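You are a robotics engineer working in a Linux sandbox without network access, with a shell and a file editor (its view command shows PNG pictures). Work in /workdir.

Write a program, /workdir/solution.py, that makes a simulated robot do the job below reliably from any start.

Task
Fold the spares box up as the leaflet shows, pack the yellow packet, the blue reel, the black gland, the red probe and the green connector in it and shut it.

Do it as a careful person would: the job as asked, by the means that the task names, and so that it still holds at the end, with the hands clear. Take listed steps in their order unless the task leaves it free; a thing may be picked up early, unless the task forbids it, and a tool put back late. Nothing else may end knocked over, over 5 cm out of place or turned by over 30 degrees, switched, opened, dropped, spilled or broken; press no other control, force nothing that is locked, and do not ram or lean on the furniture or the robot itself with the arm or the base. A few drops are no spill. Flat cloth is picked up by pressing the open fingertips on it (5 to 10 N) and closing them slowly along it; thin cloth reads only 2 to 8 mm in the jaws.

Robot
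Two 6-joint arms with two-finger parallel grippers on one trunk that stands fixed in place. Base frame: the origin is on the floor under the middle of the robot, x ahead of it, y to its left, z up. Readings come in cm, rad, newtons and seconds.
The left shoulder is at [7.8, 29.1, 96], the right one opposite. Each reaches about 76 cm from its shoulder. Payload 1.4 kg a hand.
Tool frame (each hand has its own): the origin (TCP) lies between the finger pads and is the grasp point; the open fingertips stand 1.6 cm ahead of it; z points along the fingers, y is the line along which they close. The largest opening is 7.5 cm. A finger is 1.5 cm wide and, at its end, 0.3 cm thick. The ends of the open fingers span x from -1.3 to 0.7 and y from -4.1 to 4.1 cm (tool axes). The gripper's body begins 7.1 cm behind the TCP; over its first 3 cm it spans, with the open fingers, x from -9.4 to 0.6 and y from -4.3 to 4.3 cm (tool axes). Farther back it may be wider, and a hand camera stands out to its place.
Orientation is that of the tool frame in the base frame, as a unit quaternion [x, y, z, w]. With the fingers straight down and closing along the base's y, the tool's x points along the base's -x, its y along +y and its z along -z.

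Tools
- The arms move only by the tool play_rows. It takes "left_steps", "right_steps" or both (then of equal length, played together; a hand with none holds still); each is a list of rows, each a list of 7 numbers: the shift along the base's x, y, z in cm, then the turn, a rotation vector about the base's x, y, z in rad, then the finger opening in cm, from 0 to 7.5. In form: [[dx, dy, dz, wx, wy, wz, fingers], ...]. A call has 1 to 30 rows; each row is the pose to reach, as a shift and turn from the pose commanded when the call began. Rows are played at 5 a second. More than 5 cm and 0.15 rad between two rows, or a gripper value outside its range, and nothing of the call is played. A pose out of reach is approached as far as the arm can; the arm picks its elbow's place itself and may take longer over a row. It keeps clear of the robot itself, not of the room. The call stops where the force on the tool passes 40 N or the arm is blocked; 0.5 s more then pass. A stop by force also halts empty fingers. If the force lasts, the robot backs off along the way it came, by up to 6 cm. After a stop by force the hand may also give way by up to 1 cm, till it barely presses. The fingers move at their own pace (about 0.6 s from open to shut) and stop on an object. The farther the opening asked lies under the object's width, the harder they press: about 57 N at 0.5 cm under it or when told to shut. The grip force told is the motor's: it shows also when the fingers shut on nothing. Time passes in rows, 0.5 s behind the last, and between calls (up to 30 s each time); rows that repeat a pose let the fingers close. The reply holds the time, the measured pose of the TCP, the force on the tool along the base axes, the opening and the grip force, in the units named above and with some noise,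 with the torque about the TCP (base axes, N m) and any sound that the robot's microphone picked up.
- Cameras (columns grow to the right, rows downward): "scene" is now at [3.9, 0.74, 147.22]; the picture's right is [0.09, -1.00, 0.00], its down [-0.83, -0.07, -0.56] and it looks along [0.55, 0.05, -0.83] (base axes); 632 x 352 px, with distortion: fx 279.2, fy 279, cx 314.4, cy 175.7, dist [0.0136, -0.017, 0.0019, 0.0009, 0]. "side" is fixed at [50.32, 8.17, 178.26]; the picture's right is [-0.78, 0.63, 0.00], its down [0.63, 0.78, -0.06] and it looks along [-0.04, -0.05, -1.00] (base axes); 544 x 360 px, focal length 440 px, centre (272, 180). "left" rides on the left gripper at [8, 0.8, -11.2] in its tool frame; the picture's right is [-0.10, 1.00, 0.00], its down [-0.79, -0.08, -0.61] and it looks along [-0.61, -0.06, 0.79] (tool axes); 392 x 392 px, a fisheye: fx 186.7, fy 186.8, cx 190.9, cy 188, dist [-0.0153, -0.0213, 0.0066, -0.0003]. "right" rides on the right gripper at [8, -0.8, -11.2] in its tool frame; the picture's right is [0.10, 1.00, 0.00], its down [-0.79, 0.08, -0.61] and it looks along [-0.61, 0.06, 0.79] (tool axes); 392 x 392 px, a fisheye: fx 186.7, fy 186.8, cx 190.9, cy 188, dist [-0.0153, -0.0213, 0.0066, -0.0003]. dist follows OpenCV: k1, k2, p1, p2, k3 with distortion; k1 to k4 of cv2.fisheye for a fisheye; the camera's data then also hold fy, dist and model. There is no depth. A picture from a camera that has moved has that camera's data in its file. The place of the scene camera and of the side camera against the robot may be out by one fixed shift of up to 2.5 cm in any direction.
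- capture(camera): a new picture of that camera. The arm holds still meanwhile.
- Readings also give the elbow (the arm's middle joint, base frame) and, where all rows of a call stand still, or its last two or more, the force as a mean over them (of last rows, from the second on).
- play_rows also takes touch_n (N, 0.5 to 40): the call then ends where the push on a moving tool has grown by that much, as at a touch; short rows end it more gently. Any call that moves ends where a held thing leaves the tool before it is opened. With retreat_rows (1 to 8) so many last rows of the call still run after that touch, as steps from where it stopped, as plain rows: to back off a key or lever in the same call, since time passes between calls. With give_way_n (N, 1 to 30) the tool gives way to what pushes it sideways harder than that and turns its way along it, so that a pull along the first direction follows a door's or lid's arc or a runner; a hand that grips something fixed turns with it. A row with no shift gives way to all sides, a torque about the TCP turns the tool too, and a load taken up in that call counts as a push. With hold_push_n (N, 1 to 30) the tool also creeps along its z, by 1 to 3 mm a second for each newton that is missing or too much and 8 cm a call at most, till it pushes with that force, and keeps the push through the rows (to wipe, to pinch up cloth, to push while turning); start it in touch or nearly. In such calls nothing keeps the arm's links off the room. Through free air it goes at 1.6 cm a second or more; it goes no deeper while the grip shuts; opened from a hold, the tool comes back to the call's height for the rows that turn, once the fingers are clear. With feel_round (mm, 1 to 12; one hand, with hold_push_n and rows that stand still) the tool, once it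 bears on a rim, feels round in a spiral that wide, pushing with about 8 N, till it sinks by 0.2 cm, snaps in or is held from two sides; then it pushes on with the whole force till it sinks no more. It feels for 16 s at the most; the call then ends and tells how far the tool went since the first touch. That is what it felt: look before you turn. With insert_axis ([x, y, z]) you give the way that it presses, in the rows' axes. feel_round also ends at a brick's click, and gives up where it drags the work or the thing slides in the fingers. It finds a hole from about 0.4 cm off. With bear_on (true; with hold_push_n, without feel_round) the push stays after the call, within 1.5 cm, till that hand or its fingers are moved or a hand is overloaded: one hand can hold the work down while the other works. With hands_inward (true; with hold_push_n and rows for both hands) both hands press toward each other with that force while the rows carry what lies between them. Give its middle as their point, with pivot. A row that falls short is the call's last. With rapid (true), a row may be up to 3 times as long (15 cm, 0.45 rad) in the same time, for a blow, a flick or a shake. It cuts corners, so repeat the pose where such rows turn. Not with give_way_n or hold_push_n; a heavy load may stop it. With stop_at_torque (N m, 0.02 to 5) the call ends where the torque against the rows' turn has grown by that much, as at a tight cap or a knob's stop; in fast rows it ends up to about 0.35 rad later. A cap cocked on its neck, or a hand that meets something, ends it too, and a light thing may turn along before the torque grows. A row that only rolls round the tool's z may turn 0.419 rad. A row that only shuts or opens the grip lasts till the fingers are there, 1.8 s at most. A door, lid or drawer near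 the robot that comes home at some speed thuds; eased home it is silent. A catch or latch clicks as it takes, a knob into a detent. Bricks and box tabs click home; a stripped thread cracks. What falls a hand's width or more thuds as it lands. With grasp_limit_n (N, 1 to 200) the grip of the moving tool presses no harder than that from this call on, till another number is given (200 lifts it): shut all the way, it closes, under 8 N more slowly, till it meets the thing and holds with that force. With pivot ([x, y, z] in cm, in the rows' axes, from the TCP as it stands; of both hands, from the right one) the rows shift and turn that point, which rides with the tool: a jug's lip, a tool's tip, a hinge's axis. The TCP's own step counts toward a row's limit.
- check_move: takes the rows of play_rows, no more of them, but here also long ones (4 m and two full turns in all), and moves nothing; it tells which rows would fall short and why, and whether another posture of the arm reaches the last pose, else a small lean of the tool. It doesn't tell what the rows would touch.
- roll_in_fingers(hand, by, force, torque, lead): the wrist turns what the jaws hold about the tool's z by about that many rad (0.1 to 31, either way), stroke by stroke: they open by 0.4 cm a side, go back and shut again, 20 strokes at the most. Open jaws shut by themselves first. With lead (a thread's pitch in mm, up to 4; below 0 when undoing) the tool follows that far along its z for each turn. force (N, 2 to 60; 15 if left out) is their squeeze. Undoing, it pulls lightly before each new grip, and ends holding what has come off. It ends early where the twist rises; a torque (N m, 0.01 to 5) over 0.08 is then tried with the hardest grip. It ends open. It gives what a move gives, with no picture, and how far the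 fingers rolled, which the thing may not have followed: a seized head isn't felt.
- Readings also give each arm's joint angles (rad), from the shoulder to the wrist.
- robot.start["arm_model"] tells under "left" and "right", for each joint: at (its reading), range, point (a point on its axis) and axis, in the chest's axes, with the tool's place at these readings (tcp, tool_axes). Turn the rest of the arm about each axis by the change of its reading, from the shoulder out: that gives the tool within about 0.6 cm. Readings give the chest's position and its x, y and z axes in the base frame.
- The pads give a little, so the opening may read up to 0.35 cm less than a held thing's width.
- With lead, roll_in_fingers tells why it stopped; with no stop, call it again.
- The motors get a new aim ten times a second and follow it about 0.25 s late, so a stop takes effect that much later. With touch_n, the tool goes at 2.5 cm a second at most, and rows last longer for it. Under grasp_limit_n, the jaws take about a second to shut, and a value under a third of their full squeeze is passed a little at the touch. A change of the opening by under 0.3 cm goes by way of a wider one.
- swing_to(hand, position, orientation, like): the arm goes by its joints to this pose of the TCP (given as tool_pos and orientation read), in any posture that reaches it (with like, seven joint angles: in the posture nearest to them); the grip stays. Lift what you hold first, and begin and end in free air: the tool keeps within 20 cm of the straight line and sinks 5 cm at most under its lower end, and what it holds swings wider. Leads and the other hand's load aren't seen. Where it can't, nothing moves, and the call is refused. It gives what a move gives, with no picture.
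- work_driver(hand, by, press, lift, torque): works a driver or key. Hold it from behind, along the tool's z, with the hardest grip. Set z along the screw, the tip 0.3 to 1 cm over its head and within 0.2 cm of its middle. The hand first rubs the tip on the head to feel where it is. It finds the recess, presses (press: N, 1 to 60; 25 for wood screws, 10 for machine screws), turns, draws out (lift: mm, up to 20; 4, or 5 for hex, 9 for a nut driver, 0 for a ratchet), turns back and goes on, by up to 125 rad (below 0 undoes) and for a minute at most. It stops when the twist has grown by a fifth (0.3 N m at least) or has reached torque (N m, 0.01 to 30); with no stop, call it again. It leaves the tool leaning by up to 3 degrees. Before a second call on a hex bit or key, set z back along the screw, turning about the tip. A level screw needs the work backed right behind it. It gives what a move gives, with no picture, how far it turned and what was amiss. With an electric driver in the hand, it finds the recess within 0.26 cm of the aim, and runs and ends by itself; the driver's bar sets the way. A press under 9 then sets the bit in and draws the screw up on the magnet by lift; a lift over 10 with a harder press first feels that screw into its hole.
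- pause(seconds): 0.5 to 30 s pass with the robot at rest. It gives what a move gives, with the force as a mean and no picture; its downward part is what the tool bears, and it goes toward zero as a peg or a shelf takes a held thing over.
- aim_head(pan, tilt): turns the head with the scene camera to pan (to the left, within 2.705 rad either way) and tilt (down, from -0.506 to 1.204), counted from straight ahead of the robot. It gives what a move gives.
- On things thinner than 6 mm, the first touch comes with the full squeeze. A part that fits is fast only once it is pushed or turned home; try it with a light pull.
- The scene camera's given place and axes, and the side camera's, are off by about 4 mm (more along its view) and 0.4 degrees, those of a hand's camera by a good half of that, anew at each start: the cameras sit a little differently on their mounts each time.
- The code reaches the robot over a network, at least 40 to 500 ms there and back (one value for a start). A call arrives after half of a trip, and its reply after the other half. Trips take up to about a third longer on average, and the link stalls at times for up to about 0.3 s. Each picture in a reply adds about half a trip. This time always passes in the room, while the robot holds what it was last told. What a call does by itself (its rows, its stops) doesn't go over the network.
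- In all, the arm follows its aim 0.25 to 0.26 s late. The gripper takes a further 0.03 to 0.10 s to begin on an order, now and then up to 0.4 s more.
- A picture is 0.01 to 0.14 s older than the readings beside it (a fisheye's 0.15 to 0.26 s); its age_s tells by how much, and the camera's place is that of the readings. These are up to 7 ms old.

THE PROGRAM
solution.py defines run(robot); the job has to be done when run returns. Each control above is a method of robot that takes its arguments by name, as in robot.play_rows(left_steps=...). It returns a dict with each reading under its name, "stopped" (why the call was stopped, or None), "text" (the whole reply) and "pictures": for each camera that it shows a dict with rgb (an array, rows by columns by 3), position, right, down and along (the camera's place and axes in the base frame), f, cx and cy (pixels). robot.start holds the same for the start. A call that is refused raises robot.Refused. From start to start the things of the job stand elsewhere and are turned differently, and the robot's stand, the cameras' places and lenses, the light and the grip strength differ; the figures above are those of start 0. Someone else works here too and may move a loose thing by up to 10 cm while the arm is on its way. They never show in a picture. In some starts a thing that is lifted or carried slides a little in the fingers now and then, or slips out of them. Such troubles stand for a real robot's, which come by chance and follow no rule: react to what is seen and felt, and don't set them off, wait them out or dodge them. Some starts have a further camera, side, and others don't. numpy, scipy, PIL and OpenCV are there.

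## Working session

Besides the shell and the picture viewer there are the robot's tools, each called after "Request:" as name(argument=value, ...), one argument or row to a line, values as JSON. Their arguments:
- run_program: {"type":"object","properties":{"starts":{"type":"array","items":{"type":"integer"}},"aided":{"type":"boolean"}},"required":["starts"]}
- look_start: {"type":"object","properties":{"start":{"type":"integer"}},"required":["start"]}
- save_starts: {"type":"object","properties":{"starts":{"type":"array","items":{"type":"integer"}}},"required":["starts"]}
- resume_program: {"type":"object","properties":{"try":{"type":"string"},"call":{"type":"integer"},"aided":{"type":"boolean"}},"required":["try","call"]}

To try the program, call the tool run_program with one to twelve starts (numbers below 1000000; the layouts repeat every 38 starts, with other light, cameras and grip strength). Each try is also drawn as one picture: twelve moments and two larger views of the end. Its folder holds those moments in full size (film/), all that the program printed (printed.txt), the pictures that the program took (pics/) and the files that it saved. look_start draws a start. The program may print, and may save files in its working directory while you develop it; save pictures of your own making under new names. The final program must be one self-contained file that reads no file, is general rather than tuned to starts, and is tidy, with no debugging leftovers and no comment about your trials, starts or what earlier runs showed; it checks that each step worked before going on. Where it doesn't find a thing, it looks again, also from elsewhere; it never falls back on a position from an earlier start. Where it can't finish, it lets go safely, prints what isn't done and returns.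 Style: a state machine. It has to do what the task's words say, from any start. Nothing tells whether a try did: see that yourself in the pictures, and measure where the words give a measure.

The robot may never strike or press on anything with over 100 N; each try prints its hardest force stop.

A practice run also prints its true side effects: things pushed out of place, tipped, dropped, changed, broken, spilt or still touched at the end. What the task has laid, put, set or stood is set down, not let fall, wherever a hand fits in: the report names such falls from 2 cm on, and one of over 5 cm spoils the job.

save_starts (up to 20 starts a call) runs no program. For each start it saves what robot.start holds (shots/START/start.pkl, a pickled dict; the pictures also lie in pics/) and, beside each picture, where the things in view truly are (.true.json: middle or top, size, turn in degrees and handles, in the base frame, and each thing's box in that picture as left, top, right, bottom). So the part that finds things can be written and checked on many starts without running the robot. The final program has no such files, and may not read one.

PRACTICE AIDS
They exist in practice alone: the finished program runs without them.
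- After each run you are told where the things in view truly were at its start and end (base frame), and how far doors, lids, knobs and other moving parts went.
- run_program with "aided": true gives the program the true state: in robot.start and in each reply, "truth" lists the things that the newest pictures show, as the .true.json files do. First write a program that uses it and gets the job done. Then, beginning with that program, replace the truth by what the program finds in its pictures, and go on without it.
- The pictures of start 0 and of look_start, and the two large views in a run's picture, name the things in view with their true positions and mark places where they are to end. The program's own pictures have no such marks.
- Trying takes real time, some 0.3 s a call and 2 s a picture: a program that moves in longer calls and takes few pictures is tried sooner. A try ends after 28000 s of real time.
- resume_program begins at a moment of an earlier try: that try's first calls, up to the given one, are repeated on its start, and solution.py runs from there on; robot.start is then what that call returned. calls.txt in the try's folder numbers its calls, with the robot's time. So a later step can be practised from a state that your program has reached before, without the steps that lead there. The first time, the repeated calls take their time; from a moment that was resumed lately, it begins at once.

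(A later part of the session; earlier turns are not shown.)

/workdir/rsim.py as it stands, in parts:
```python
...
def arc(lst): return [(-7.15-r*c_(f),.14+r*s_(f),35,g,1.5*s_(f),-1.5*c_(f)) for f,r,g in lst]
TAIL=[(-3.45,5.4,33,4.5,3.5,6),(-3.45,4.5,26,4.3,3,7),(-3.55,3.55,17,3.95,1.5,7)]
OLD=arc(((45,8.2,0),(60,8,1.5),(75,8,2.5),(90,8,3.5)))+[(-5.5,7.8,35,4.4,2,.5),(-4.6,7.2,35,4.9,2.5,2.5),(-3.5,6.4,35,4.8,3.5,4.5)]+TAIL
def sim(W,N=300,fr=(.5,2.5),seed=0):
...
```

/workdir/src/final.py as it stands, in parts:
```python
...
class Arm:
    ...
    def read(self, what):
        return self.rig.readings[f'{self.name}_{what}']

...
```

```bash
cd /workdir && cat w2.py | head -120; echo ------; cat wsim.py | head -120
```

```text
from wsim import *
from multiprocessing import Pool
def f(kw):
    out=[]
    for M,dz,st in (((7,10),.45,37),((7,10),.45,68),((13,17),-.1,37)):
        b,o,p=sim(plan(st,**kw),st,JS['near'],M=M,MU=(.4,.55),dz=dz); out.append('ok %.2f over %.2f down %.2f'%((b>160).mean(),(o&(b<=160)).mean(),((b<=160)&~o).mean()))
    b,o,p=sim(plan(25,**kw),25,JS['far'],M=(7,16),MU=(.4,.55),dz=0); out.append('far %.2f'%(b>160).mean())
    print(list(kw.values()),' | '.join(out),flush=True)
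S=[dict(moment=16,bite=1.3,bite2=1.7,force=9.5,ang=15),dict(moment=13,bite=1.7,force=12,ang=35),dict(moment=13,bite=2,force=9.5,ang=6.5,drag=.15)]
S+=[dict(moment=m,bite=b,force=12,ang=35,drag=d,smooth=sm) for m,b,d,sm in ((15,2,.15,None),(13,2,.15,None),(15,2,.15,(95,135)),(15,2,.3,(95,135)),(15,1.8,.3,(95,135)),(17,2,.3,(95,135)),(15,2,0,(95,135)))]
Pool(2).map(f,S,1)
------
import numpy as np, pickle
from tr import *
s_=lambda a:np.sin(np.radians(a)); c_=lambda a:np.cos(np.radians(a))
def jac(run,start,n):
    S=pickle.load(open(f'/workdir/shots/{start%38}/start.pkl','rb'))
    r=[r for r in load(run,start) if r['n']==n][0]; G,gap,push,at=r['arms']['right']['goal']
    class R: start=S
    ch=Rig(R).arms[1].chain; q=ch.backward(G); q=q[0] if isinstance(q,tuple) else q; p=apply(G,at); B=r['box']
    out=B[:3,0]*np.sign(apply(inverse(B),p)[0])
    J=np.array([ch.torques(q,[(5,p,d)]) for d in (out,Z)])*100
    return J
L=4.27
FP=np.array([[-.3,0],[.3,0],[-.7,1.6],[.7,1.6]])
def bear(fold,moment,bite,smooth):
    rad=np.array([c_(fold),s_(fold)]); nrm=np.array([-s_(fold),c_(fold)]); edge=rad*L+[0,.14]
    if fold>90:
        p=edge-rad*bite-nrm*((FP@nrm).max()+.14)
        lever=L-bite if not smooth else np.interp(fold,smooth,(L-.5,L-bite))
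        return p,nrm*moment/lever
    depth=min(bite,edge[1]-.45); hw=np.interp(depth,(0,1.6,3.6),(.3,.7,1.3))
    p=edge+[hw+.14/s_(fold),-depth]; sl=min(90-fold,30); lever=(L-1.3*(fold/90)**4*(not smooth))*s_(fold+sl)
    return p,np.array([-c_(sl),s_(sl)])*moment/lever
def plan(start,moment,bite,force,ang,smooth=None,top=165,bite2=None,drag=0):
    W=[bear(f,moment*min((f-start+5)/55,.5+f/260),np.interp(f,(90,135),(bite,bite2 or bite)),smooth) for f in np.linspace(start,135,10)]
    W=[(p,f-[0,drag*np.linalg.norm(f)*(i>4)]) for i,(p,f) in enumerate(W)]
    down=force*np.array([-s_(ang),-c_(ang)])
    for sh in (.5,1): W.append((bear(135+(top-135)*sh,0,bite2 or bite,smooth)[0],W[9][1]*(1-sh)+down*sh))
    return [(W[0][0]+[1.5,0],np.zeros(2))]+W+[W[-1]]*2
KQ=np.array([80,80,80,10,10,10.])[:,None]*100
def sim(W,start,J,N=200,seed=0,M=(8,14),log=False,MU=(.4,.55),dz=.15):
    r=np.random.default_rng(seed); U=lambda a,b:r.uniform(a,b,N)
    k=U(*M)/65; mu=U(*MU); band=np.array([U(15,60) for _ in range(3)]+[U(2,10) for _ in range(3)]); bias=band*r.uniform(-1,1,(6,N)); off=r.normal(0,.12,(2,N))+[[0],[dz]]
    C=J@(J.T/KQ); Ji=(J.T/KQ)@np.linalg.inv(C)
    th=np.full(N,float(start)); peak=th/.57+12; q=np.zeros((6,N)); p0=W[0][0][:,None]+off; ft=np.zeros(N); best=th.copy(); kc=150; over=np.zeros(N,bool); p=p0
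    for a,b in zip(W,W[1:]):
        n=int(200+400*np.linalg.norm(b[0]-a[0]))
        for i in range(n):
            u=i/n; g=(a[0]*(1-u)+b[0]*u-W[0][0])[:,None]; ff=(a[1]*(1-u)+b[1]*u)[:,None]
            rad=np.array([c_(th),s_(th)]); nrm=np.array([-s_(th),c_(th)])
            c=p+np.array([[-.3],[-.14]]); rr=(c*rad).sum(0); pen=(c*nrm).sum(0)+.14
            on1=(pen>0)&(pen<.4)&(rr<L)&(rr>0)
            e=rad*L+np.array([[0],[.14]]); h=e[1]-p[1]; pen2=(e[0]+.14-(p[0]-.3-.26*h))*.968
            on2=(pen2>0)&(h>0)&(pen2<.4)&(th<104.5)&(~on1|(pen2>pen))
            on1&=~on2
            Nn=np.where(on1,pen,np.where(on2,pen2,0))*kc
            n_=np.where(on2,np.array([[-.968],[-.252]]),nrm); t_=np.array([n_[1],-n_[0]])
            arm=np.where(on2,rad*L,rad*rr-nrm*.14)
            ft=np.clip(ft,-mu*Nn,mu*Nn); F=n_*Nn+t_*ft
            Mw=arm[0]*F[1]-arm[1]*F[0]-k*(th-.57*(peak-12))-np.maximum(0,th-172)*3
            dth=Mw*.02
            f=ff-F; f[1]+=kc*np.maximum(0,np.where(p[0]<0,.28,0)-p[1])
            t=KQ*(Ji@g-q)+J.T@f+bias
            dq=np.sign(t)*np.maximum(0,abs(t)-band)/KQ*.004; dp=J@dq
            rel=dp-np.radians(dth)*np.array([-arm[1],arm[0]]); ft=ft+kc*(rel*t_).sum(0)
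            q=q+dq; p=p0+J@q; th=th+dth; peak=np.maximum(peak,th); best=np.maximum(best,th); over|=(th>100)&(rr>L)&~on2
        if log: print(b[0].round(2),b[1].round(1),np.median(p,1).round(2),np.percentile(th,(5,50,95)).round(0),np.percentile(rr,(5,50,95)).round(1))
    return best,over,p
JS={'far':jac('067',66,769),'near':jac('067',66,787)}
def rep(M=(8,14),MU=(.4,.55),**kw):
    out=[]
    for n,st in (('far',25),('near',37),('near',68)):
        b,o,p=sim(plan(st,**kw),st,JS[n],M=M,MU=MU); out.append(n+' ok %.2f over %.2f down %.2f'%((b>160).mean(),(o&(b<=160)).mean(),((b<=160)&~o).mean()))
    print(M,list(kw.values()),' | '.join(out),flush=True)
if __name__=='__main__':
    for n,J in JS.items(): C=J@(J.T/KQ); print(n,C.round(2).tolist(),C@[-6.9,-9.8])
    for M in ((6,9),(9,13)):
        rep(M,moment=16,bite=1.3,bite2=1.7,force=9.5,ang=15)
        rep(M,moment=16,bite=1.7,force=12,ang=35)
```

```bash
cd /workdir && cat p/2_arm.py
```

```text
# ------------------------------------------------------------------ arms

JOINT_LOW = vec(-2.583, -1.536, 0.035, -1.536, 0.035, -2.059)
JOINT_HIGH = vec(1.2, 2.059, 3.054, 1.536, 3.107, 2.059)
SERVO_STIFFNESS = vec(80, 80, 80, 10, 10, 10)                    # N m per rad
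JOINT_FLEX = np.radians([0.15, 0.04, 0.06, 0.48, 0.48, 0.48])    # rad per N m, unseen by the motors
WIDE = 7.5
TIP = vec(0.15, 0, 1.58)


def lattice(xs, ys, zs):
    return np.array(list(product(xs, ys, zs)), float)


# The hand above its fingers, as centres of small balls in the tool frame.
HAND = np.vstack([lattice((-8.4, -6.4, -4.4, -2.4, -0.4), (-3.5, -1.2, 1.2, 3.5), (-8, -10)),
                  lattice((-6.4, -2.4), (-2, 2), (-12, -14.5, -17, -19.5)),
                  lattice((7.5, 9), (-1, 1), (-11, -13)), lattice((0, 2.5, 5), (0,), (-14,)),
                  lattice((-5, -7), (0,), (-5.5,))])
BULK = np.vstack([HAND, lattice((-9, -1), (-5.5, 5.5), (-9, -11))])     # what the robot keeps off its own body
HAND_AND_FINGERS = np.vstack([HAND, lattice((-0.3,), (0,), (1, -1, -3, -5)), lattice((-2.5,), (0,), (-2.5, -5))])


def finger_section(back):
    """The corners of the shut fingers that far behind their tips, from TIP."""
    half = np.interp(back, (0, 1.58, 3.58, 7.1), (0.3, 0.7, 1.3, 2.3))
    slant = np.interp(back, (0, 1.58, 4.1, 5.8, 7.1), (-0.4, -2, -4, -6, -9.5))
    return lattice((0.7, slant), (half, -half), (TIP[2] - back,)) - TIP


FINGERS = np.vstack([finger_section(back) for back in np.arange(0, 7.1, 0.2)])


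@dataclass
class Way:
    """A waypoint: the true tool pose, the opening and the force to exert at a point of the tool."""
    pose: np.ndarray
    gap: float = None
    push: np.ndarray = field(default_factory=lambda: np.zeros(3))
    at: np.ndarray = field(default_factory=TIP.copy)

    @classmethod
    def to(cls, point, R, gap=None, push=(0, 0, 0), at=TIP):
        return cls(pose(R, point - R @ at), gap, np.array(push, float), at)

    def moved(self, shift, gap=None):
        """The same waypoint, shifted and without force."""
        return Way(pose(None, shift) @ self.pose, self.gap if gap is None else gap, at=self.at)

    @property
    def point(self):
        return apply(self.pose, self.at)


class Chain:
    """The kinematics of one arm as its motors see it."""

    def __init__(self, model, side):
        moving = [0, 1, 3, 4, 5, 6]
        chest = pose(None, (0, 0, 96))
        u, _, vt = np.linalg.svd(np.array(model['tool_axes']).T)
        self.side = side
        self.shoulder = vec(6, 30 * side, 96)
        self.zero = np.array(model['at'])[moving]
        self.points = apply(chest, np.array(model['point'])[moving])
        self.axes = unit(np.array(model['axis'])[moving])
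        self.tool = chest @ pose(u @ vt, model['tcp'])

    def forward(self, q):
        """The tool pose and each joint's place and axis."""
        T, points, axes = np.eye(4), [], []
        for point, axis, angle in zip(self.points, self.axes, q - self.zero):
            points.append(apply(T, point))
            axes.append(T[:3, :3] @ axis)
            R = rotation(axis * angle)
            T = T @ pose(R, point - R @ point)
        return T @ self.tool, np.array(points), np.array(axes)

    def backward(self, T):
        """The joint angles for tool poses, how much reach is left over, and where the wrist's two big joints are."""
        x, y, z, p = (T[..., :3, k] for k in range(4))
        wrist = p - 16.63 * z - 4.4 * x - self.shoulder
        azimuth = np.arctan2(wrist[..., 1], wrist[..., 0])
        c, s = np.cos(azimuth), np.sin(azimuth)
        pitch = np.arctan2(-z[..., 2], z[..., 0] * c + z[..., 1] * s)
        pitch = np.where(pitch < -np.pi / 2, pitch + 2 * np.pi, pitch)
        out = np.hypot(wrist[..., 0], wrist[..., 1]) - 2 - 7.4 * np.cos(pitch)
        up = wrist[..., 2] + 7.4 * np.sin(pitch)
        upper, fore, span = 26.4, 25.22, np.hypot(out, up)
        bend = np.arccos(np.clip((span ** 2 - upper ** 2 - fore ** 2) / (2 * upper * fore), -1, 1))
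        shoulder = np.pi / 2 - np.arctan2(up, out) - np.arctan2(fore * np.sin(bend), upper + fore * np.cos(bend))
        elbow = bend + 0.2402
        yaw = np.arcsin(np.clip(z[..., 1] * c - z[..., 0] * s, -1, 1))
        normal = np.stack([np.sin(pitch) * c, np.sin(pitch) * s, np.cos(pitch)], -1)
        roll = np.arctan2((y * normal).sum(-1), -(x * normal).sum(-1))
        q = np.stack([-self.side * azimuth, shoulder, elbow, pitch + np.pi / 2 - shoulder - elbow,
                      np.pi / 2 + self.side * yaw, -self.side * roll], -1)
        from_trunk = np.hypot(np.maximum(0, (out + 2) * c - 9), np.maximum(0, up + 8)) - 4.5
        reach = np.min([upper + fore - span, from_trunk, 15 * np.minimum(q - JOINT_LOW, JOINT_HIGH - q).min(-1)], 0)
        return q, reach, self.shoulder + np.vstack([wrist, np.stack([(out + 2) * c, (out + 2) * s, up], -1)])

    def torques(self, q, loads):
        """The joint torques in N m from loads given as (link, point, force)."""
        _, points, axes = self.forward(q)
        return sum((axes * np.cross(point - points, force)).sum(1) * (np.arange(6) <= link)
                   for link, point, force in loads) / 100

    def flex(self, q, push, at):
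        """How far the links bend under their weight and under a push of the tool."""
        T, points, _ = self.forward(q)
        return JOINT_FLEX * self.torques(q, [(1, points[1:3].mean(0), -14.7 * Z), (2, points[2:4].mean(0), -9.8 * Z),
                                             (3, points[4], -7.8 * Z), (5, apply(T, (-3, 0, -10)), -8.8 * Z),
                                             (5, apply(T, at), -push)])

    def displaced(self, T, q, change):
        return self.forward(q + change)[0] @ inverse(self.forward(q)[0]) @ T


class Arm:
    """One arm, moved in true poses: its calibration, its give and its friction are made up for here."""

    # The likely size of its errors: six joint offsets, the camera's mount, the shoulder's place and tilt.
    ERRORS = np.r_[np.radians([1, 1, 1, 2.5, 2.5, 2.5]), 0.3, 0.3, 0.4, np.radians([0.3] * 3), [1.5] * 3,
                   np.radians([1, 1])]

    def __init__(self, rig, name, side):
        self.rig, self.name, self.side = rig, name, side
        self.chain = Chain(rig.readings['arm_model'][name], side)
        self.set_errors(np.zeros(len(self.ERRORS)))
        self.trim = np.zeros(6)
        self.command, self.opening = self.reading(), min(WIDE, self.gap)
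        self.adrift = True      # the commanded pose is only roughly known
        self.other = None
        self.pressing = None    # the waypoint at which it holds the box down
        self.load = None        # while it carries a part: the waypoint at which it took it

    def set_errors(self, errors):
        shoulder = pose(None, self.chain.shoulder)
        self.offsets, self.mount = errors[:6], nudge(errors[6:12])
        self.base = shoulder @ nudge(np.r_[errors[12:], 0]) @ inverse(shoulder)

    def read(self, what):
        return self.rig.readings[f'{self.name}_{what}']

    @property
    def gap(self):
        return self.read('finger_gap')

    def reading(self):
        return pose(Rotation.from_quat(self.read('orientation')).as_matrix(), self.read('tool_pos'))

    def pose(self, push=np.zeros(3), reading=None):
        """Where the tool truly is."""
        T = self.reading() if reading is None else reading
        q = self.chain.backward(T)[0]
        return self.base @ self.chain.displaced(T, q, self.offsets + self.chain.flex(q, push, TIP))

    def hides(self, eye, point):
        """Whether the hand is in the way from the eye to the point."""
        fingers = [lattice((0,), (side * (self.gap / 2 + 0.3),), (1, -0.5, -2, -3.5, -5)) for side in (1, -1)]
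        rays = apply(self.pose(), np.vstack([HAND, *fingers])) - eye
        sight = unit(point - eye)
        return ((rays @ sight > 8) & (norm(np.cross(rays, sight)) < 1.5)).any()

    def joints(self, T):
        return self.chain.backward(inverse(self.base) @ T)[0]

    def aim(self, way):
        """The pose to command so that the tool comes to the waypoint and pushes as asked."""
        T, q = inverse(self.base) @ way.pose, self.joints(way.pose)
        load = self.chain.torques(q, [(5, apply(T, way.at), way.push)])
        change = self.trim - self.offsets - self.chain.flex(q, way.push, way.at) + load / SERVO_STIFFNESS
        return self.chain.displaced(T, q, change)

    def eased(self, way):
        """The waypoint with no more force than the arm can exert there without being taken for blocked."""
        lag = norm(self.aim(way)[:3, 3] - self.aim(Way(way.pose))[:3, 3])
        return replace(way, push=way.push * min(1, 9 / max(lag, 1)))

    def margin(self, ways, obstacles=np.zeros((0, 3))):
        """The least room left by reach, joint ranges, the robot's body, the things around and the other arm."""
        poses = np.array([way.pose for way in ways])
        _, reach, wrist = self.chain.backward(inverse(self.base) @ poses)
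        if reach.min() < -1:
            return reach.min()
        aims = np.array([self.aim(way) for way in ways])
        pushing, (x, _, z) = self.chain.backward(aims)[1], np.vstack([apply(T, BULK) for T in aims]).T
        hand, whole = (np.vstack([apply(T, points) for T in poses]) for points in (HAND, HAND_AND_FINGERS))
        other = self.other.pose()
        other_hand, other_wrist = apply(other, HAND_AND_FINGERS), self.other.chain.backward(other)[2]
        return min(reach.min(), pushing.min(), np.maximum(x - 17.3, z - 90).min(), self.rig.clearance(hand).min() - 1.5,
                   self.rig.clearance(wrist).min() - 5.5, cdist(whole, other_hand).min() - 2.5,
                   cdist(wrist, other_hand).min() - 6.5, cdist(whole, other_wrist).min() - 6.5,
                   cdist(hand, obstacles).min(initial=99) - 1.8, cdist(wrist, obstacles).min(initial=99) - 6)

    def choose(self, plan, options, enough=1.5, **around):
        """The first option whose waypoints leave enough room, or else the one that leaves most."""
        self.trim = np.zeros(6)
        best, most = None, -np.inf
        for option in options:
            margin = self.margin(plan(*option), **around)
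            if margin > most:
                best, most = option, margin
            if most >= enough:
                break
        return best, most

    def plan(self, plan, options, enough=1.5):
        return plan(*self.choose(plan, options, enough)[0])

    def go(self, *ways, **options):
        return self.rig.move({self: ways}, **options)

    def follow(self, *ways, **options):
        """Goes through the waypoints, even if the card slips from between the fingers on the way."""
        for _ in range(5):
            reached = self.go(*ways, **options)
            if reached is None:
                break
            ways = ways[min(reached + 1, len(ways) - 1):]

    def grip(self, gap, **options):
        """Moves only the fingers."""
        return self.rig.move({self: [Way(None, gap)]}, **options)

    def settle(self, way, limit=0.04):
        self.rig.settle({self: way}, limit)

    def press(self, way):
        """Sets the fingertips down at the waypoint and leaves them pushing."""
        self.travel(way.moved(8 * Z))
        self.settle(way.moved(0.8 * Z))
        self.follow(way.moved(-0.5 * Z), way, step=0.4, hold=1, grasp_limit_n=200)
        self.pressing = way

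    def leave(self, *shifts, step=3):
        """Stops pressing and goes by these shifts from where it is."""
        self.trim, self.pressing = np.zeros(6), None
        self.follow(*map(Way(self.pose()).moved, shifts), step=step)

    def rise(self, shift=(0, 0, 0)):
        self.leave(0.8 * Z, 4 * Z - 4 * self.pose()[:3, 2] + shift)

    def resync(self):
        """Makes the commanded pose known again; for free air."""
        self.command = T = self.reading()
        try:
            self.rig.take(self.rig.robot.swing_to(
                hand=self.name, position=T[:3, 3].tolist(), like=self.read('joint angles'),
                orientation=Rotation.from_matrix(T[:3, :3]).as_quat().tolist()))
            self.adrift = False
        except self.rig.robot.Refused:
            pass

    def aloft(self, T, height):
        """The pose lifted to the height, tilted as far as it takes to stay in reach, and drawn back from the shelf."""
        position = T[:3, 3] + Z * max(0, height - apply(T, TIP)[2])
        axis = np.cross(position - self.chain.shoulder, Z)
        poses = np.array([pose(turn(axis, angle) @ T[:3, :3], position) for angle in range(0, 42, 3)])
        _, reach, wrist = self.chain.backward(inverse(self.base) @ poses)
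        best = np.argmax(np.minimum(np.minimum(reach, 1.2), self.rig.clearance(wrist).reshape(2, -1).min(0) - 5))
        points = np.vstack([apply(poses[best], HAND), wrist[best::len(poses)] + (4, 4, 0)])[:, :2]
        return pose(None, (X + Y) * min(0, (self.rig.shelf - points).max(1).min() - 2)) @ poses[best]

    def route(self, way, height):
        """Waypoints up, across by the joints and down to the goal."""
        self.trim = np.zeros(6)
        start, end = self.aloft(self.pose(), height), self.aloft(way.pose, height)
        first, last = self.joints(start), self.joints(end)
        shares = np.linspace(0, 1, int(np.abs(last - first).max() / 0.18) + 2)[1:-1]
        between = [self.aloft(self.base @ self.chain.forward(first + (last - first) * share)[0], height)
                   for share in shares]
        return [Way(T) for T in (start, *between)] + [Way(end, way.gap), way]

    def travel(self, way, height=None):
        return self.rig.travel({self: way}, height)


class Rig:
    """The robot: its readings, its two arms and its cameras."""

    def __init__(self, robot):
        self.robot, self.readings = robot, dict(robot.start)
        self.arms = self.left, self.right = Arm(self, 'left', 1), Arm(self, 'right', -1)
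        self.left.other, self.right.other = self.right, self.left
        self.head = np.eye(4)
        self.headroom = TABLE + 12      # fingertips at this height pass over all that is on the table
        self.horizon = [0], [np.inf]    # for each y, the x at which the leaflet stands
        self.shelf = vec(999, 999)      # the near corner of what stands beside the table
        self.clicks = 0

    def clearance(self, points):
        """How far these points keep from the robot's body, the table, the leaflet and the shelf."""
        x, y, z = points.T
        return np.min([np.maximum(x - 16, z - 89.5), z - TABLE, np.interp(y, *self.horizon) + 0.2 * (z - TABLE) + 1.5 - x,
                       (self.shelf - points[:, :2]).max(1)], 0)

    def take(self, reply):
        self.readings.update(reply)
        self.clicks += reply.get('heard', '').count('click')
        return reply

    def pause(self, seconds):
        self.take(self.robot.pause(seconds=seconds))

    def view(self, arm=None):
        """A new picture from a hand's camera, or else from the head's."""
        camera = arm.name if arm else 'scene'
        view = View(self.take(self.robot.capture(camera=camera))['pictures'][camera], arm)
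        view.pose = self.camera_pose(view)
        return view

    def camera_pose(self, view):
        if view.arm is None:
            return view.nominal @ self.head
        return view.arm.pose(reading=view.reading) @ view.arm.mount @ inverse(view.reading) @ view.nominal

    def travel(self, goals, height=None):
        routes = {}
        for arm, way in goals.items():
            routes[arm] = arm.route(way, height or self.headroom)
            if arm.adrift:
                arm.go(routes[arm][0], hold=1)
                arm.resync()
        slipped = self.move(routes, step=4)
        for arm, way in goals.items():
            if slipped is None and way.point[2] < TABLE + 16 and norm(apply(arm.pose(), way.at) - way.point) > 5:
                raise Stopped('the hand did not get there')
        return slipped

    def settle(self, goals, limit):
        """Goes to waypoints and trims away what friction and unforeseen forces leave, by up to that many rad."""
        paths = {arm: [way] for arm, way in goals.items()}
        self.move(paths, hold=1)
        for _ in range(4):
            poses = {arm: arm.pose(way.push) for arm, way in goals.items()}
            if all(norm(apply(poses[arm], way.at) - way.point) < 0.15 and norm(difference(poses[arm], way.pose)[3:]) < 0.02
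                   for arm, way in goals.items()):
                break
            for arm, way in goals.items():
                arm.trim = np.clip(arm.trim + 0.8 * (arm.joints(way.pose) - arm.joints(poses[arm])), -limit, limit)
            self.move(paths, hold=1)

    @staticmethod
    def rows(paths, first, step, ramp, hold):
        """Cuts paths, from that waypoint on, into rows short enough to be played.
        Each row has its waypoint's number and each arm's pose and opening."""
        rows, now = [], {arm: (arm.command, arm.opening) for arm in paths}
        for number in range(first, max(len(path) for path in paths.values())):
            goal, count = {}, 1
            for arm, path in paths.items():
                way, (T, gap) = path[min(number, len(path) - 1)], now[arm]
                goal[arm] = (T if way.pose is None else arm.aim(way), gap if way.gap is None else way.gap)
                change = difference(T, goal[arm][0])
                count = max(count, norm(change[:3]) / step, norm(change[3:]) / 0.135,
                            ramp * abs(goal[arm][1] - gap) / 0.9)
            for share in np.linspace(0, 1, int(np.ceil(count)) + 1)[1:]:
                row = {}
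                for arm in paths:
                    gap = now[arm][1] + (goal[arm][1] - now[arm][1]) * (share if ramp else 1)
                    last = rows[-1][1][arm][1] if rows else arm.opening
                    # A very small change of the opening would go by way of a wider one.
                    row[arm] = (blend(now[arm][0], goal[arm][0], share), last if abs(gap - last) < 0.33 else gap)
                rows.append((number, row))
            now = goal
        return rows + rows[-1:] * hold

    def play(self, rows, options):
        """Plays rows in one call and keeps track of what is commanded.
        Returns the waypoint at which the call ended early, or None."""
        steps = {f'{arm.name}_steps': [[*difference(arm.command, row[arm][0]).tolist(), float(np.clip(row[arm][1], 0, WIDE))]
                                       for _, row in rows] for arm in rows[0][1]}
        reply = self.take(self.robot.play_rows(**steps, **options))
        short = {arm: text for key, text in reply.items() for arm in rows[0][1] if arm.name in key and 'reach' in key}
        ends = [int(number) for text in (reply['stopped'] or '', *short.values()) for number in re.findall(r'row (\d+)', text)]
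        end = min(ends + [len(rows)]) - 1
        for arm, (T, gap) in rows[end][1].items():
            if arm in short:
                before = rows[end - 1][1][arm][0] if end else arm.command
                missing = float((re.findall(r'short by ([\d.]+) cm', short[arm]) or [0])[0])
                T, arm.adrift = blend(T, before, min(1, missing / (norm(difference(T, before)[:3]) + 0.01))), True
            arm.command, arm.opening = T, gap
        if reply['stopped']:
            for arm in self.arms:
                arm.command, arm.adrift = arm.reading(), True
        return rows[end][0] if short or reply['stopped'] else None

    def move(self, paths, step=3.0, hold=0, ramp=False, **options):
        """Plays the arms' paths together, leaving out waypoints that are out of reach. Returns the number of the
        waypoint at which a held thing left the fingers, or None; raises Stopped when a hand ran into something."""
        rows = self.rows(paths, 0, step, ramp, hold)
        while rows:
            ended = self.play(rows[:30], options)
            if stop := self.readings['stopped']:
                if 'left the tool' not in stop:
                    raise Stopped(stop)
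                for arm in self.arms:
                    if arm.pressing and arm not in paths:
                        arm.follow(arm.pressing, step=1)
                return ended
            rows = rows[30:] if ended is None else self.rows(paths, ended + 1, step, ramp, hold)
        return None
```

```bash
cd /workdir && timeout 560 python3 w2.py; cat rsim.py | head -90
```

```text
[13, 1.7, 12, 35] ok 0.69 over 0.31 down 0.00 | ok 0.71 over 0.28 down 0.00 | ok 0.93 over 0.00 down 0.07 | far 1.00
[16, 1.3, 1.7, 9.5, 15] ok 0.49 over 0.51 down 0.00 | ok 0.59 over 0.41 down 0.00 | ok 1.00 over 0.00 down 0.00 | far 0.99
[13, 2, 9.5, 6.5, 0.15] ok 0.98 over 0.00 down 0.01 | ok 0.98 over 0.00 down 0.01 | ok 0.23 over 0.00 down 0.77 | far 0.75
[15, 2, 12, 35, 0.15, None] ok 0.63 over 0.37 down 0.00 | ok 0.71 over 0.28 down 0.00 | ok 0.94 over 0.00 down 0.07 | far 1.00
[13, 2, 12, 35, 0.15, None] ok 0.92 over 0.08 down 0.00 | ok 0.93 over 0.07 down 0.00 | ok 0.69 over 0.00 down 0.32 | far 1.00
[15, 2, 12, 35, 0.15, (95, 135)] ok 0.94 over 0.07 down 0.00 | ok 0.92 over 0.08 down 0.00 | ok 0.73 over 0.00 down 0.27 | far 1.00
[15, 2, 12, 35, 0.3, (95, 135)] ok 0.98 over 0.01 down 0.00 | ok 0.98 over 0.01 down 0.00 | ok 0.52 over 0.00 down 0.48 | far 1.00
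[15, 1.8, 12, 35, 0.3, (95, 135)] ok 0.94 over 0.07 down 0.00 | ok 0.93 over 0.07 down 0.00 | ok 0.73 over 0.00 down 0.27 | far 1.00
[17, 2, 12, 35, 0.3, (95, 135)] ok 0.92 over 0.08 down 0.00 | ok 0.90 over 0.10 down 0.00 | ok 0.80 over 0.00 down 0.20 | far 1.00
[15, 2, 12, 35, 0, (95, 135)] ok 0.84 over 0.15 down 0.00 | ok 0.80 over 0.20 down 0.00 | ok 0.90 over 0.00 down 0.10 | far 1.00
import numpy as np
s_=lambda a:np.sin(np.radians(a)); c_=lambda a:np.cos(np.radians(a))
def arc(lst): return [(-7.15-r*c_(f),.14+r*s_(f),35,g,1.5*s_(f),-1.5*c_(f)) for f,r,g in lst]
TAIL=[(-3.45,5.4,33,4.5,3.5,6),(-3.45,4.5,26,4.3,3,7),(-3.55,3.55,17,3.95,1.5,7)]
OLD=arc(((45,8.2,0),(60,8,1.5),(75,8,2.5),(90,8,3.5)))+[(-5.5,7.8,35,4.4,2,.5),(-4.6,7.2,35,4.9,2.5,2.5),(-3.5,6.4,35,4.8,3.5,4.5)]+TAIL
def sim(W,N=300,fr=(.5,2.5),seed=0):
    r=np.random.default_rng(seed); U=lambda a,b:r.uniform(a,b,N)
    k=U(.2,.36); k2=k*U(.8,1.1); mu=U(.55,.8); K=np.array([U(2,3.2),U(3.5,5)]); band=np.array([U(*fr),U(*fr)]); bias=band*r.uniform(-1,1,(2,N)); off=r.normal(0,.12,(2,N))
    a=np.full(N,30.); b=U(10,18); pa=a.copy(); pb=b/.57+12; H=np.array([[-7.15],[.14]]); kc=100
    p=np.array(W[0][:2])[:,None]+off+np.zeros((2,N)); ft=np.zeros((2,N)); log=[]; top=np.zeros(N); lost=np.zeros(N,bool)
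    cr=lambda u,v:u[0]*v[1]-u[1]*v[0]
    for A,B in zip(W,W[1:]):
        A,B=np.array(A,float),np.array(B,float); n=int(300+500*np.linalg.norm((B-A)[:2]))
        for i in range(n):
            w=A+(B-A)*i/n; g=w[:2,None]+off; ff=np.array([[w[4]],[-w[5]]])
            d1=np.array([-c_(a),s_(a)]); n1=np.array([s_(a),c_(a)]); J=H+5.35*d1; d2=np.array([-c_(a+b),s_(a+b)]); n2=np.array([s_(a+b),c_(a+b)])
            q=p-(w[3]+.3)*np.array([[c_(w[2])],[s_(w[2])]])
            r2=((p-J)*d2).sum(0); pen2=((p-J)*n2).sum(0)+.3; r1=((q-H)*d1).sum(0); pen1=((q-H)*n1).sum(0)+.3
            N2=kc*np.where((pen2>0)&(r2<5.3),pen2,0); N1=kc*np.where((pen1>0)&(r1<5.4)&(pen1<.5),pen1,0)
            lost|=(r2>5.3)|((pen1>.5)&(r1<5.4))
            ft=np.array([np.clip(ft[0],-mu*N1,mu*N1),np.clip(ft[1],-mu*N2,mu*N2)])
            F1=n1*N1+d1*ft[0]; F2=n2*N2+d2*ft[1]
            stop=np.maximum(0,a-92)*5
            Mb=-cr(p-J,F2)-k2*(b-.57*(pb-12)); Ma=-cr(p-H,F2)-cr(q-H,F1)-k*(a-.57*(pa-12))-stop
            da=Ma*.004; db=Mb*.02
            f=K*(g-p)+ff+bias-F1-F2; dp=np.sign(f)*np.maximum(0,abs(f)-band)*.003
            vel=lambda x,o,d:np.radians(d)*np.array([(x-o)[1],-(x-o)[0]])
            ft=ft+kc*np.array([((dp-vel(q,H,da))*d1).sum(0),((dp-vel(p,H,da)-vel(p,J,db))*d2).sum(0)])
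            p=p+dp; a=a+da; b=b+db; pa=np.maximum(pa,a); pb=np.maximum(pb,b); top=np.maximum(top,stop)
        log.append('a%.0f/%.0f b%.0f r%.1f st%.0f/%.0f'%(np.percentile(a,5),np.median(a),np.median(b),np.median(r2),np.median(stop),np.percentile(stop,95)))
    print('\n'.join('   '+str(tuple(np.round(w,1).tolist()))+' '+l for w,l in list(zip(W[1:],log))[2:])); print(' lost',lost.mean(),'top',np.percentile(top,(50,95)).round(0))
if __name__=='__main__':
    sim(OLD)
    sim(arc(((45,8.6,0),(60,8.6,1.5),(75,8.7,2.5),(90,8.7,3.5)))+[(-5.4,8.4,35,5,1.7,.7),(-4.3,7.6,35,5.4,2,2.5),(-3.5,6.4,35,4.8,2.8,4.5)]+TAIL)
```

```bash
cd /workdir && cat > r2.py <<'E'
import rsim, numpy as np, re
src=open('rsim.py').read().replace("K=np.array([U(2,3.2),U(3.5,5)])","K=np.array([U(1,1.5),U(2,3.2)])").replace("k2=k*U(.8,1.1)","k2=k*U(.6,1.1)").replace("stop=np.maximum(0,a-92)*5","stop=np.maximum(0,a-92)*5+np.maximum(0,a-60)*ear").replace("H=np.array","ear=U(0,.25); H=np.array").replace("n=int(300+500","n=int(500+800").split("if __name__")[0]
exec(src)
from multiprocessing import Pool
import io,contextlib
P={'old':OLD,
'new':arc(((45,8.5,0),(60,8.5,1.5),(75,8.6,2.5),(90,8.6,3.5)))+[(-5.4,8.3,35,4.9,1.8,.7),(-4.3,7.5,35,5.3,2.2,2.5),(-3.5,6.4,35,4.85,2.8,4.5)]+TAIL,
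'wide':arc(((45,8.3,0),(60,8.2,1.8),(75,8.2,3.6),(90,8.2,5.4)))+[(-5.5,7.9,35,6.1,1.9,.7),(-4.5,7.25,35,5.6,2.3,2.5),(-3.5,6.4,35,4.85,3.2,4.5)]+TAIL,
'wide8':arc(((45,8.2,0),(60,8,1.8),(75,8,3.6),(90,8,5.4)))+[(-5.5,7.7,35,6,2,1),(-4.6,7.1,35,5.5,2.5,2.7),(-3.5,6.4,35,4.8,3.4,4.5)]+TAIL}
def f(n):
    b=io.StringIO()
    with contextlib.redirect_stdout(b): sim(P[n],fr=(.2,1.2))
    return n+'\n'+b.getvalue()
for t in Pool(2).map(f,P): print(t)
E
timeout 500 python3 r2.py
```

```text
old
   (-7.2, 8.1, 35.0, 3.5, 1.5, -0.0) a64/71 b38 r3.0 st1/3
   (-5.5, 7.8, 35.0, 4.4, 2.0, 0.5) a74/83 b43 r3.0 st3/5
   (-4.6, 7.2, 35.0, 4.9, 2.5, 2.5) a79/89 b58 r3.0 st4/8
   (-3.5, 6.4, 35.0, 4.8, 3.5, 4.5) a88/93 b80 r3.4 st10/17
   (-3.4, 5.4, 33.0, 4.5, 3.5, 6.0) a89/93 b89 r3.7 st9/18
   (-3.4, 4.5, 26.0, 4.3, 3.0, 7.0) a89/93 b111 r3.9 st8/15
   (-3.6, 3.6, 17.0, 4.0, 1.5, 7.0) a81/92 b122 r4.2 st6/13
 lost 0.03333333333333333 top [12. 19.]

new
   (-7.2, 8.7, 35.0, 3.5, 1.5, -0.0) a65/72 b36 r3.4 st1/3
   (-5.4, 8.3, 35.0, 4.9, 1.8, 0.7) a74/82 b42 r3.4 st2/5
   (-4.3, 7.5, 35.0, 5.3, 2.2, 2.5) a78/87 b59 r3.4 st4/6
   (-3.5, 6.4, 35.0, 4.8, 2.8, 4.5) a83/93 b82 r3.5 st8/13
   (-3.4, 5.4, 33.0, 4.5, 3.5, 6.0) a85/93 b92 r3.7 st8/16
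   (-3.4, 4.5, 26.0, 4.3, 3.0, 7.0) a87/93 b111 r3.9 st8/15
   (-3.6, 3.6, 17.0, 4.0, 1.5, 7.0) a80/92 b122 r4.2 st6/13
 lost 0.03666666666666667 top [11. 17.]

wide
   (-7.2, 8.3, 35.0, 5.4, 1.5, -0.0) a64/72 b38 r3.1 st1/3
   (-5.5, 7.9, 35.0, 6.1, 1.9, 0.7) a74/82 b43 r3.2 st2/5
   (-4.5, 7.2, 35.0, 5.6, 2.3, 2.5) a78/88 b59 r3.2 st4/7
   (-3.5, 6.4, 35.0, 4.8, 3.2, 4.5) a86/93 b81 r3.3 st9/16
   (-3.4, 5.4, 33.0, 4.5, 3.5, 6.0) a88/93 b91 r3.7 st8/17
   (-3.4, 4.5, 26.0, 4.3, 3.0, 7.0) a89/93 b111 r3.9 st8/15
   (-3.6, 3.6, 17.0, 4.0, 1.5, 7.0) a83/92 b122 r4.2 st6/13
 lost 0.03333333333333333 top [11. 18.]

wide8
   (-7.2, 8.1, 35.0, 5.4, 1.5, -0.0) a64/71 b38 r3.0 st1/3
   (-5.5, 7.7, 35.0, 6.0, 2.0, 1.0) a74/82 b45 r3.0 st2/5
   (-4.6, 7.1, 35.0, 5.5, 2.5, 2.7) a79/89 b61 r3.0 st4/7
   (-3.5, 6.4, 35.0, 4.8, 3.4, 4.5) a87/93 b80 r3.3 st10/17
   (-3.4, 5.4, 33.0, 4.5, 3.5, 6.0) a89/93 b90 r3.7 st9/18
   (-3.4, 4.5, 26.0, 4.3, 3.0, 7.0) a89/93 b111 r3.9 st8/15
   (-3.6, 3.6, 17.0, 4.0, 1.5, 7.0) a83/92 b122 r4.2 st6/13
 lost 0.03333333333333333 top [12. 19.]
```

```bash
cd /workdir && cat tr.py | head -40; grep -n -i "rolled\|STOP\|down " runs/067_start54/printed.txt | cut -c1-260 | head -12; grep -n -i "rolled\|STOP\|down " runs/067_start67/printed.txt | cut -c1-260 | head; cat q15.py
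```

```text
import sys,pickle; sys.path.insert(0,'/workdir/src')
from final import *
np.set_printoptions(precision=2,suppress=True,linewidth=220)
def load(run,start,name='trace'):
    out=[]
    with open(f'/workdir/runs/{run}_start{start}/{name}.pkl','rb') as f:
        while True:
            try: out.append(pickle.load(f))
            except EOFError: return out
def show(run,start,lo,hi):
    for r in load(run,start):
        if lo<=r['n']<=hi:
            B=inverse(r['box'])
            for n,a in r['arms'].items():
                if a['goal'] is None or a['goal'][0] is None: continue
                G,gap,push,at=a['goal']; d=difference(a['read'],a['cmd'])
                print(r['n'],n[0],[w for w in r['who'] if w not in('go','g','move')][0][:9],'goal',apply(B@G,at),'is',apply(B@a['pose'],at),'rot',np.degrees(B[:3,:3]@difference(G,a['pose'])[3:]).round(0),'cmd %.1f/%.0f'%(norm(d[:3]),np.degrees(norm(d[3:]))),'gap',gap if gap is None else round(gap,1),a['gap'],a['ff'],'F',(B[:3,:3]@a['force']).round(0),(r['stop'] or '')[25:60])
if __name__=='__main__': show(sys.argv[1],*map(int,sys.argv[2:]))
def getview(d):
    p=dict(d['pic']); p['rgb']=cv2.imdecode(d['png'],1); v=View(p,None); v.arm=d['arm']; v.pose=d['pose']; v.raw=p; v.tools=d['tools']; return v
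57:   STOP 364 row 27 (left hand): the force on the tool passed its limit at 41 N (t [-0.3, 0.2, 2.5] [-0.2, 1.1, 0.2]
61:     rolled [ 4.  -5.4  4.2] FW=91 WT=69 IW=31 LS=88 RS=88 LFE=96? RFE=105 @39.6,0.0,181 t0 gap 3.92 f0 [-3.7, 7.4, 15.9] [-1.2, 0.9, 21.4]
62:     down 0 8 [ 4.6 -6.1  1.2] FW=89 WT=97 IW=53 LS=91 RS=90 LFE=96? RFE=91 @39.6,0.0,181 t0 gap 3.99 f1 [1.0, -2.2, 3.0] [-0.3, -0.9, 20.1]
79:     rolled [ 5.  -5.8  2.2] FW=84 WT=50 IW=87 LS=92 RS=91 LFE=88? RFE=89 @39.6,0.0,181 t0 gap 4.00 f1 [-0.3, -0.5, 1.8] [0.4, -0.4, 19.5]
80:     down 0 8 [ 5.5 -7.1  0.6] FW=89 WT=73 IW=92 LS=91 RS=91 LFE=88? RFE=90 @39.6,0.0,181 t0 gap 4.00 f2 [1.4, -0.8, 0.9] [-0.5, -0.3, 19.3]
63:     rolled [ 4.  -5.1  5.3] FW=92 WT=64 IW=9 LS=86 RS=88 LFE=94? RFE=123 @40.0,0.3,183 t0 gap 4.11 f0 [-8.0, 8.0, 29.9] [0.2, -0.5, 20.1]
64:   STOP 401 row 5 (left hand): the force on the tool passed its limit at 40 N (th [-0.6, 0.5, 3.6] [-0.9, -0.1, 0.8]
65:     down -5 17.5 [ 4.9 -6.5  0.3] FW=89 WT=96 IW=63 LS=91 RS=90 LFE=94? RFE=90 @40.4,-0.1,182 t0 gap 3.74 f3 [1.9, -5.2, 6.6] [-0.8, 0.0, 21.6]
import sys,glob,re
from tr import *
for run in sys.argv[1:]:
  for d in sorted(glob.glob(f'runs/{run}_start*')):
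    s=int(d.split('start')[1]); 
    try: L=load(run,s,'log')
    except Exception: continue
    for i,e in enumerate(L):
        if e['kind']=='snap' and e['tag'].startswith('rolled'):
            b=[x for x in L[:i] if x['kind']=='look'][-1]; A=b['true'][1]; B=e['true'][1]; M=b['got'][1]
            print(run,s,'before',*('%.0f'%A.get(k,-1) for k in ('left side','right side','left front ear','right front ear','front wall','wall top','inner wall')),'| meas %.0f %.0f'%(M['left side'],M['right side']),'| rolled',e['tag'][7:],*('%.0f'%B.get(k,-1) for k in ('front wall','wall top','inner wall','left side','right side','left front ear','right front ear')))
            break
```

```bash
cd /workdir && python3 tr.py 067 54 360 366 | cut -c1-220; echo; python3 tr.py 067 67 394 402 | cut -c1-220; echo; python3 q15.py 067 066 | cut -c1-170
```

```text
360 r settle goal [-0.    4.5   1.08] is [-0.02  4.39  1.14] rot [-0.  0. -0.] cmd 0.4/1 gap 0 0.0 32.3 F [-0. -0. -0.] 
361 r follow goal [-0.    4.5   0.28] is [-0.11  4.41  0.25] rot [-0.  0.  0.] cmd 8.9/15 gap 0 0.0 32.5 F [ 0. -0. 22.] 
362 l travel goal [  4. -20.   6.] is [  3.92 -19.79   6.15] rot [ 0.  1. -0.] cmd 0.3/1 gap 0 1.42 0.1 F [1. 1. 0.] 
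363 l roll_fron goal [  4.  -19.5   0.7] is [  4.04 -19.58   0.84] rot [-0.  0. -0.] cmd 0.2/0 gap 0 0.01 28.1 F [-0.  0.  0.] 
364 l follow goal [ 4.   -3.55  3.55] is [ 3.73 -3.05  7.77] rot [15.  0. -1.] cmd 0.0/0 gap 4.0 4.13 0.4 F [ 0. -0.  2.] and): the force on the tool passed 
365 r follow goal [-0.    4.5   0.28] is [-0.18  4.44  0.2 ] rot [-0.  0.  0.] cmd 8.9/15 gap 0 0.0 32.2 F [ 2.  0. 22.] 

394 l follow goal [ 4.   -3.55  3.55] is [ 3.85 -3.02  6.16] rot [ 2.  0. -0.] cmd 5.4/8 gap 4.0 4.11 0.0 F [ 8. -8. 30.] 
396 l follow goal [ 4.  -3.6  2.4] is [ 3.75 -3.21  5.32] rot [ 1.  1. -1.] cmd 6.4/9 gap 3.8 3.73 1.1 F [ 8. -5. 31.] 
397 l follow goal [ 4.  -3.6  2.4] is [ 3.86 -3.12  5.29] rot [ 1.  1. -1.] cmd 6.7/9 gap 3.8 3.73 0.3 F [ 7. -6. 34.] 
398 l follow goal [ 4.  -3.6  2.4] is [ 3.92 -3.24  5.14] rot [ 0.  1. -1.] cmd 9.9/17 gap 3.8 3.72 0.0 F [ 8. -0. 33.] 
399 l follow goal [ 4.  -3.6  2.4] is [ 3.81 -3.08  5.28] rot [ 0.  1. -1.] cmd 8.1/11 gap 3.8 3.72 0.2 F [ 7. -6. 38.] 
400 l follow goal [ 4.  -3.6  2.4] is [ 3.93 -3.24  5.14] rot [-0.  1. -1.] cmd 10.2/17 gap 3.8 3.72 0.1 F [ 8. -0. 33.] 
401 l follow goal [ 4.  -3.6  2.4] is [ 3.04 -2.72  5.39] rot [ 1.  3. -1.] cmd 0.0/0 gap 3.8 3.76 1.1 F [ 1. -1.  4.] nd): the force on the tool passed i
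402 r follow goal [0.   4.5  0.28] is [-0.19  4.4   0.2 ] rot [0. 1. 0.] cmd 9.0/15 gap 0 0.0 39.1 F [ 3. -0. 23.] 

067 32 before 86 85 91 92 0 11 1 | meas 86 86 | rolled [ 3.9 -5.4  2.9] 90 98 26 90 90 91 93
067 50 before 86 86 94 94 0 12 2 | meas 88 84 | rolled [ 4.2 -5.3  2.6] 89 96 29 90 90 94 91
067 52 before 85 87 94 93 0 13 -1 | meas 86 86 | rolled [ 4.1 -5.5  2.7] 88 92 34 89 89 94 90
067 54 before 87 87 96 91 49 29 1 | meas 86 84 | rolled [ 4.  -5.4  4.2] 91 69 31 88 88 96 105
067 65 before 88 87 95 92 0 11 -0 | meas 88 88 | rolled [ 4.1 -5.3  3. ] 91 98 19 91 91 95 93
067 66 before 87 86 95 92 0 14 -1 | meas 86 86 | rolled [ 4.1 -5.2  3.1] 91 98 17 91 91 93 93
067 67 before 86 89 94 95 0 12 -1 | meas 88 86 | rolled [ 4.  -5.1  5.3] 92 64 9 86 88 94 123
067 68 before 87 89 95 95 0 14 -0 | meas 88 90 | rolled [ 4.1 -5.3  3.1] 91 98 18 91 91 95 93
067 71 before 86 89 94 94 0 13 -0 | meas 86 90 | rolled [ 3.9 -5.3  3.2] 91 98 18 91 91 94 93
067 77 before 87 84 92 90 0 12 0 | meas 86 84 | rolled [ 4.4 -5.4  2.8] 88 96 27 90 90 92 90
066 31 before 84 87 98 98 0 15 -1 | meas 86 86 | rolled [ 4.1 -5.5  2.7] 88 77 53 88 88 98 91
066 32 before 86 86 97 96 0 11 -1 | meas 88 86 | rolled [ 3.4 -3.   5.4] 119 36 3 48 49 97 158
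066 35 before 87 87 97 97 0 17 -0 | meas 86 84 | rolled [ 4.1 -5.4  2.9] 91 98 24 90 90 97 93
066 37 before 86 89 98 98 0 16 -0 | meas 88 90 | rolled [ 4.1 -5.5  2.8] 91 98 24 91 92 98 94
066 44 before 87 87 94 95 0 5 10 | meas 86 84 | rolled [ 4.2 -5.4  2.8] 88 86 41 89 89 94 90
066 50 before 87 84 97 95 0 16 0 | meas 86 82 | rolled [ 4.1 -5.4  2.7] 89 80 46 88 88 97 92
066 58 before 88 89 99 96 -0 13 -1 | meas 88 90 | rolled [ 4.1 -5.3  3. ] 91 98 21 91 91 94 93
066 74 before 90 90 93 98 0 18 -0 | meas 90 90 | rolled [-4.2 -5.4  3. ] 91 98 24 91 92 93 94
```

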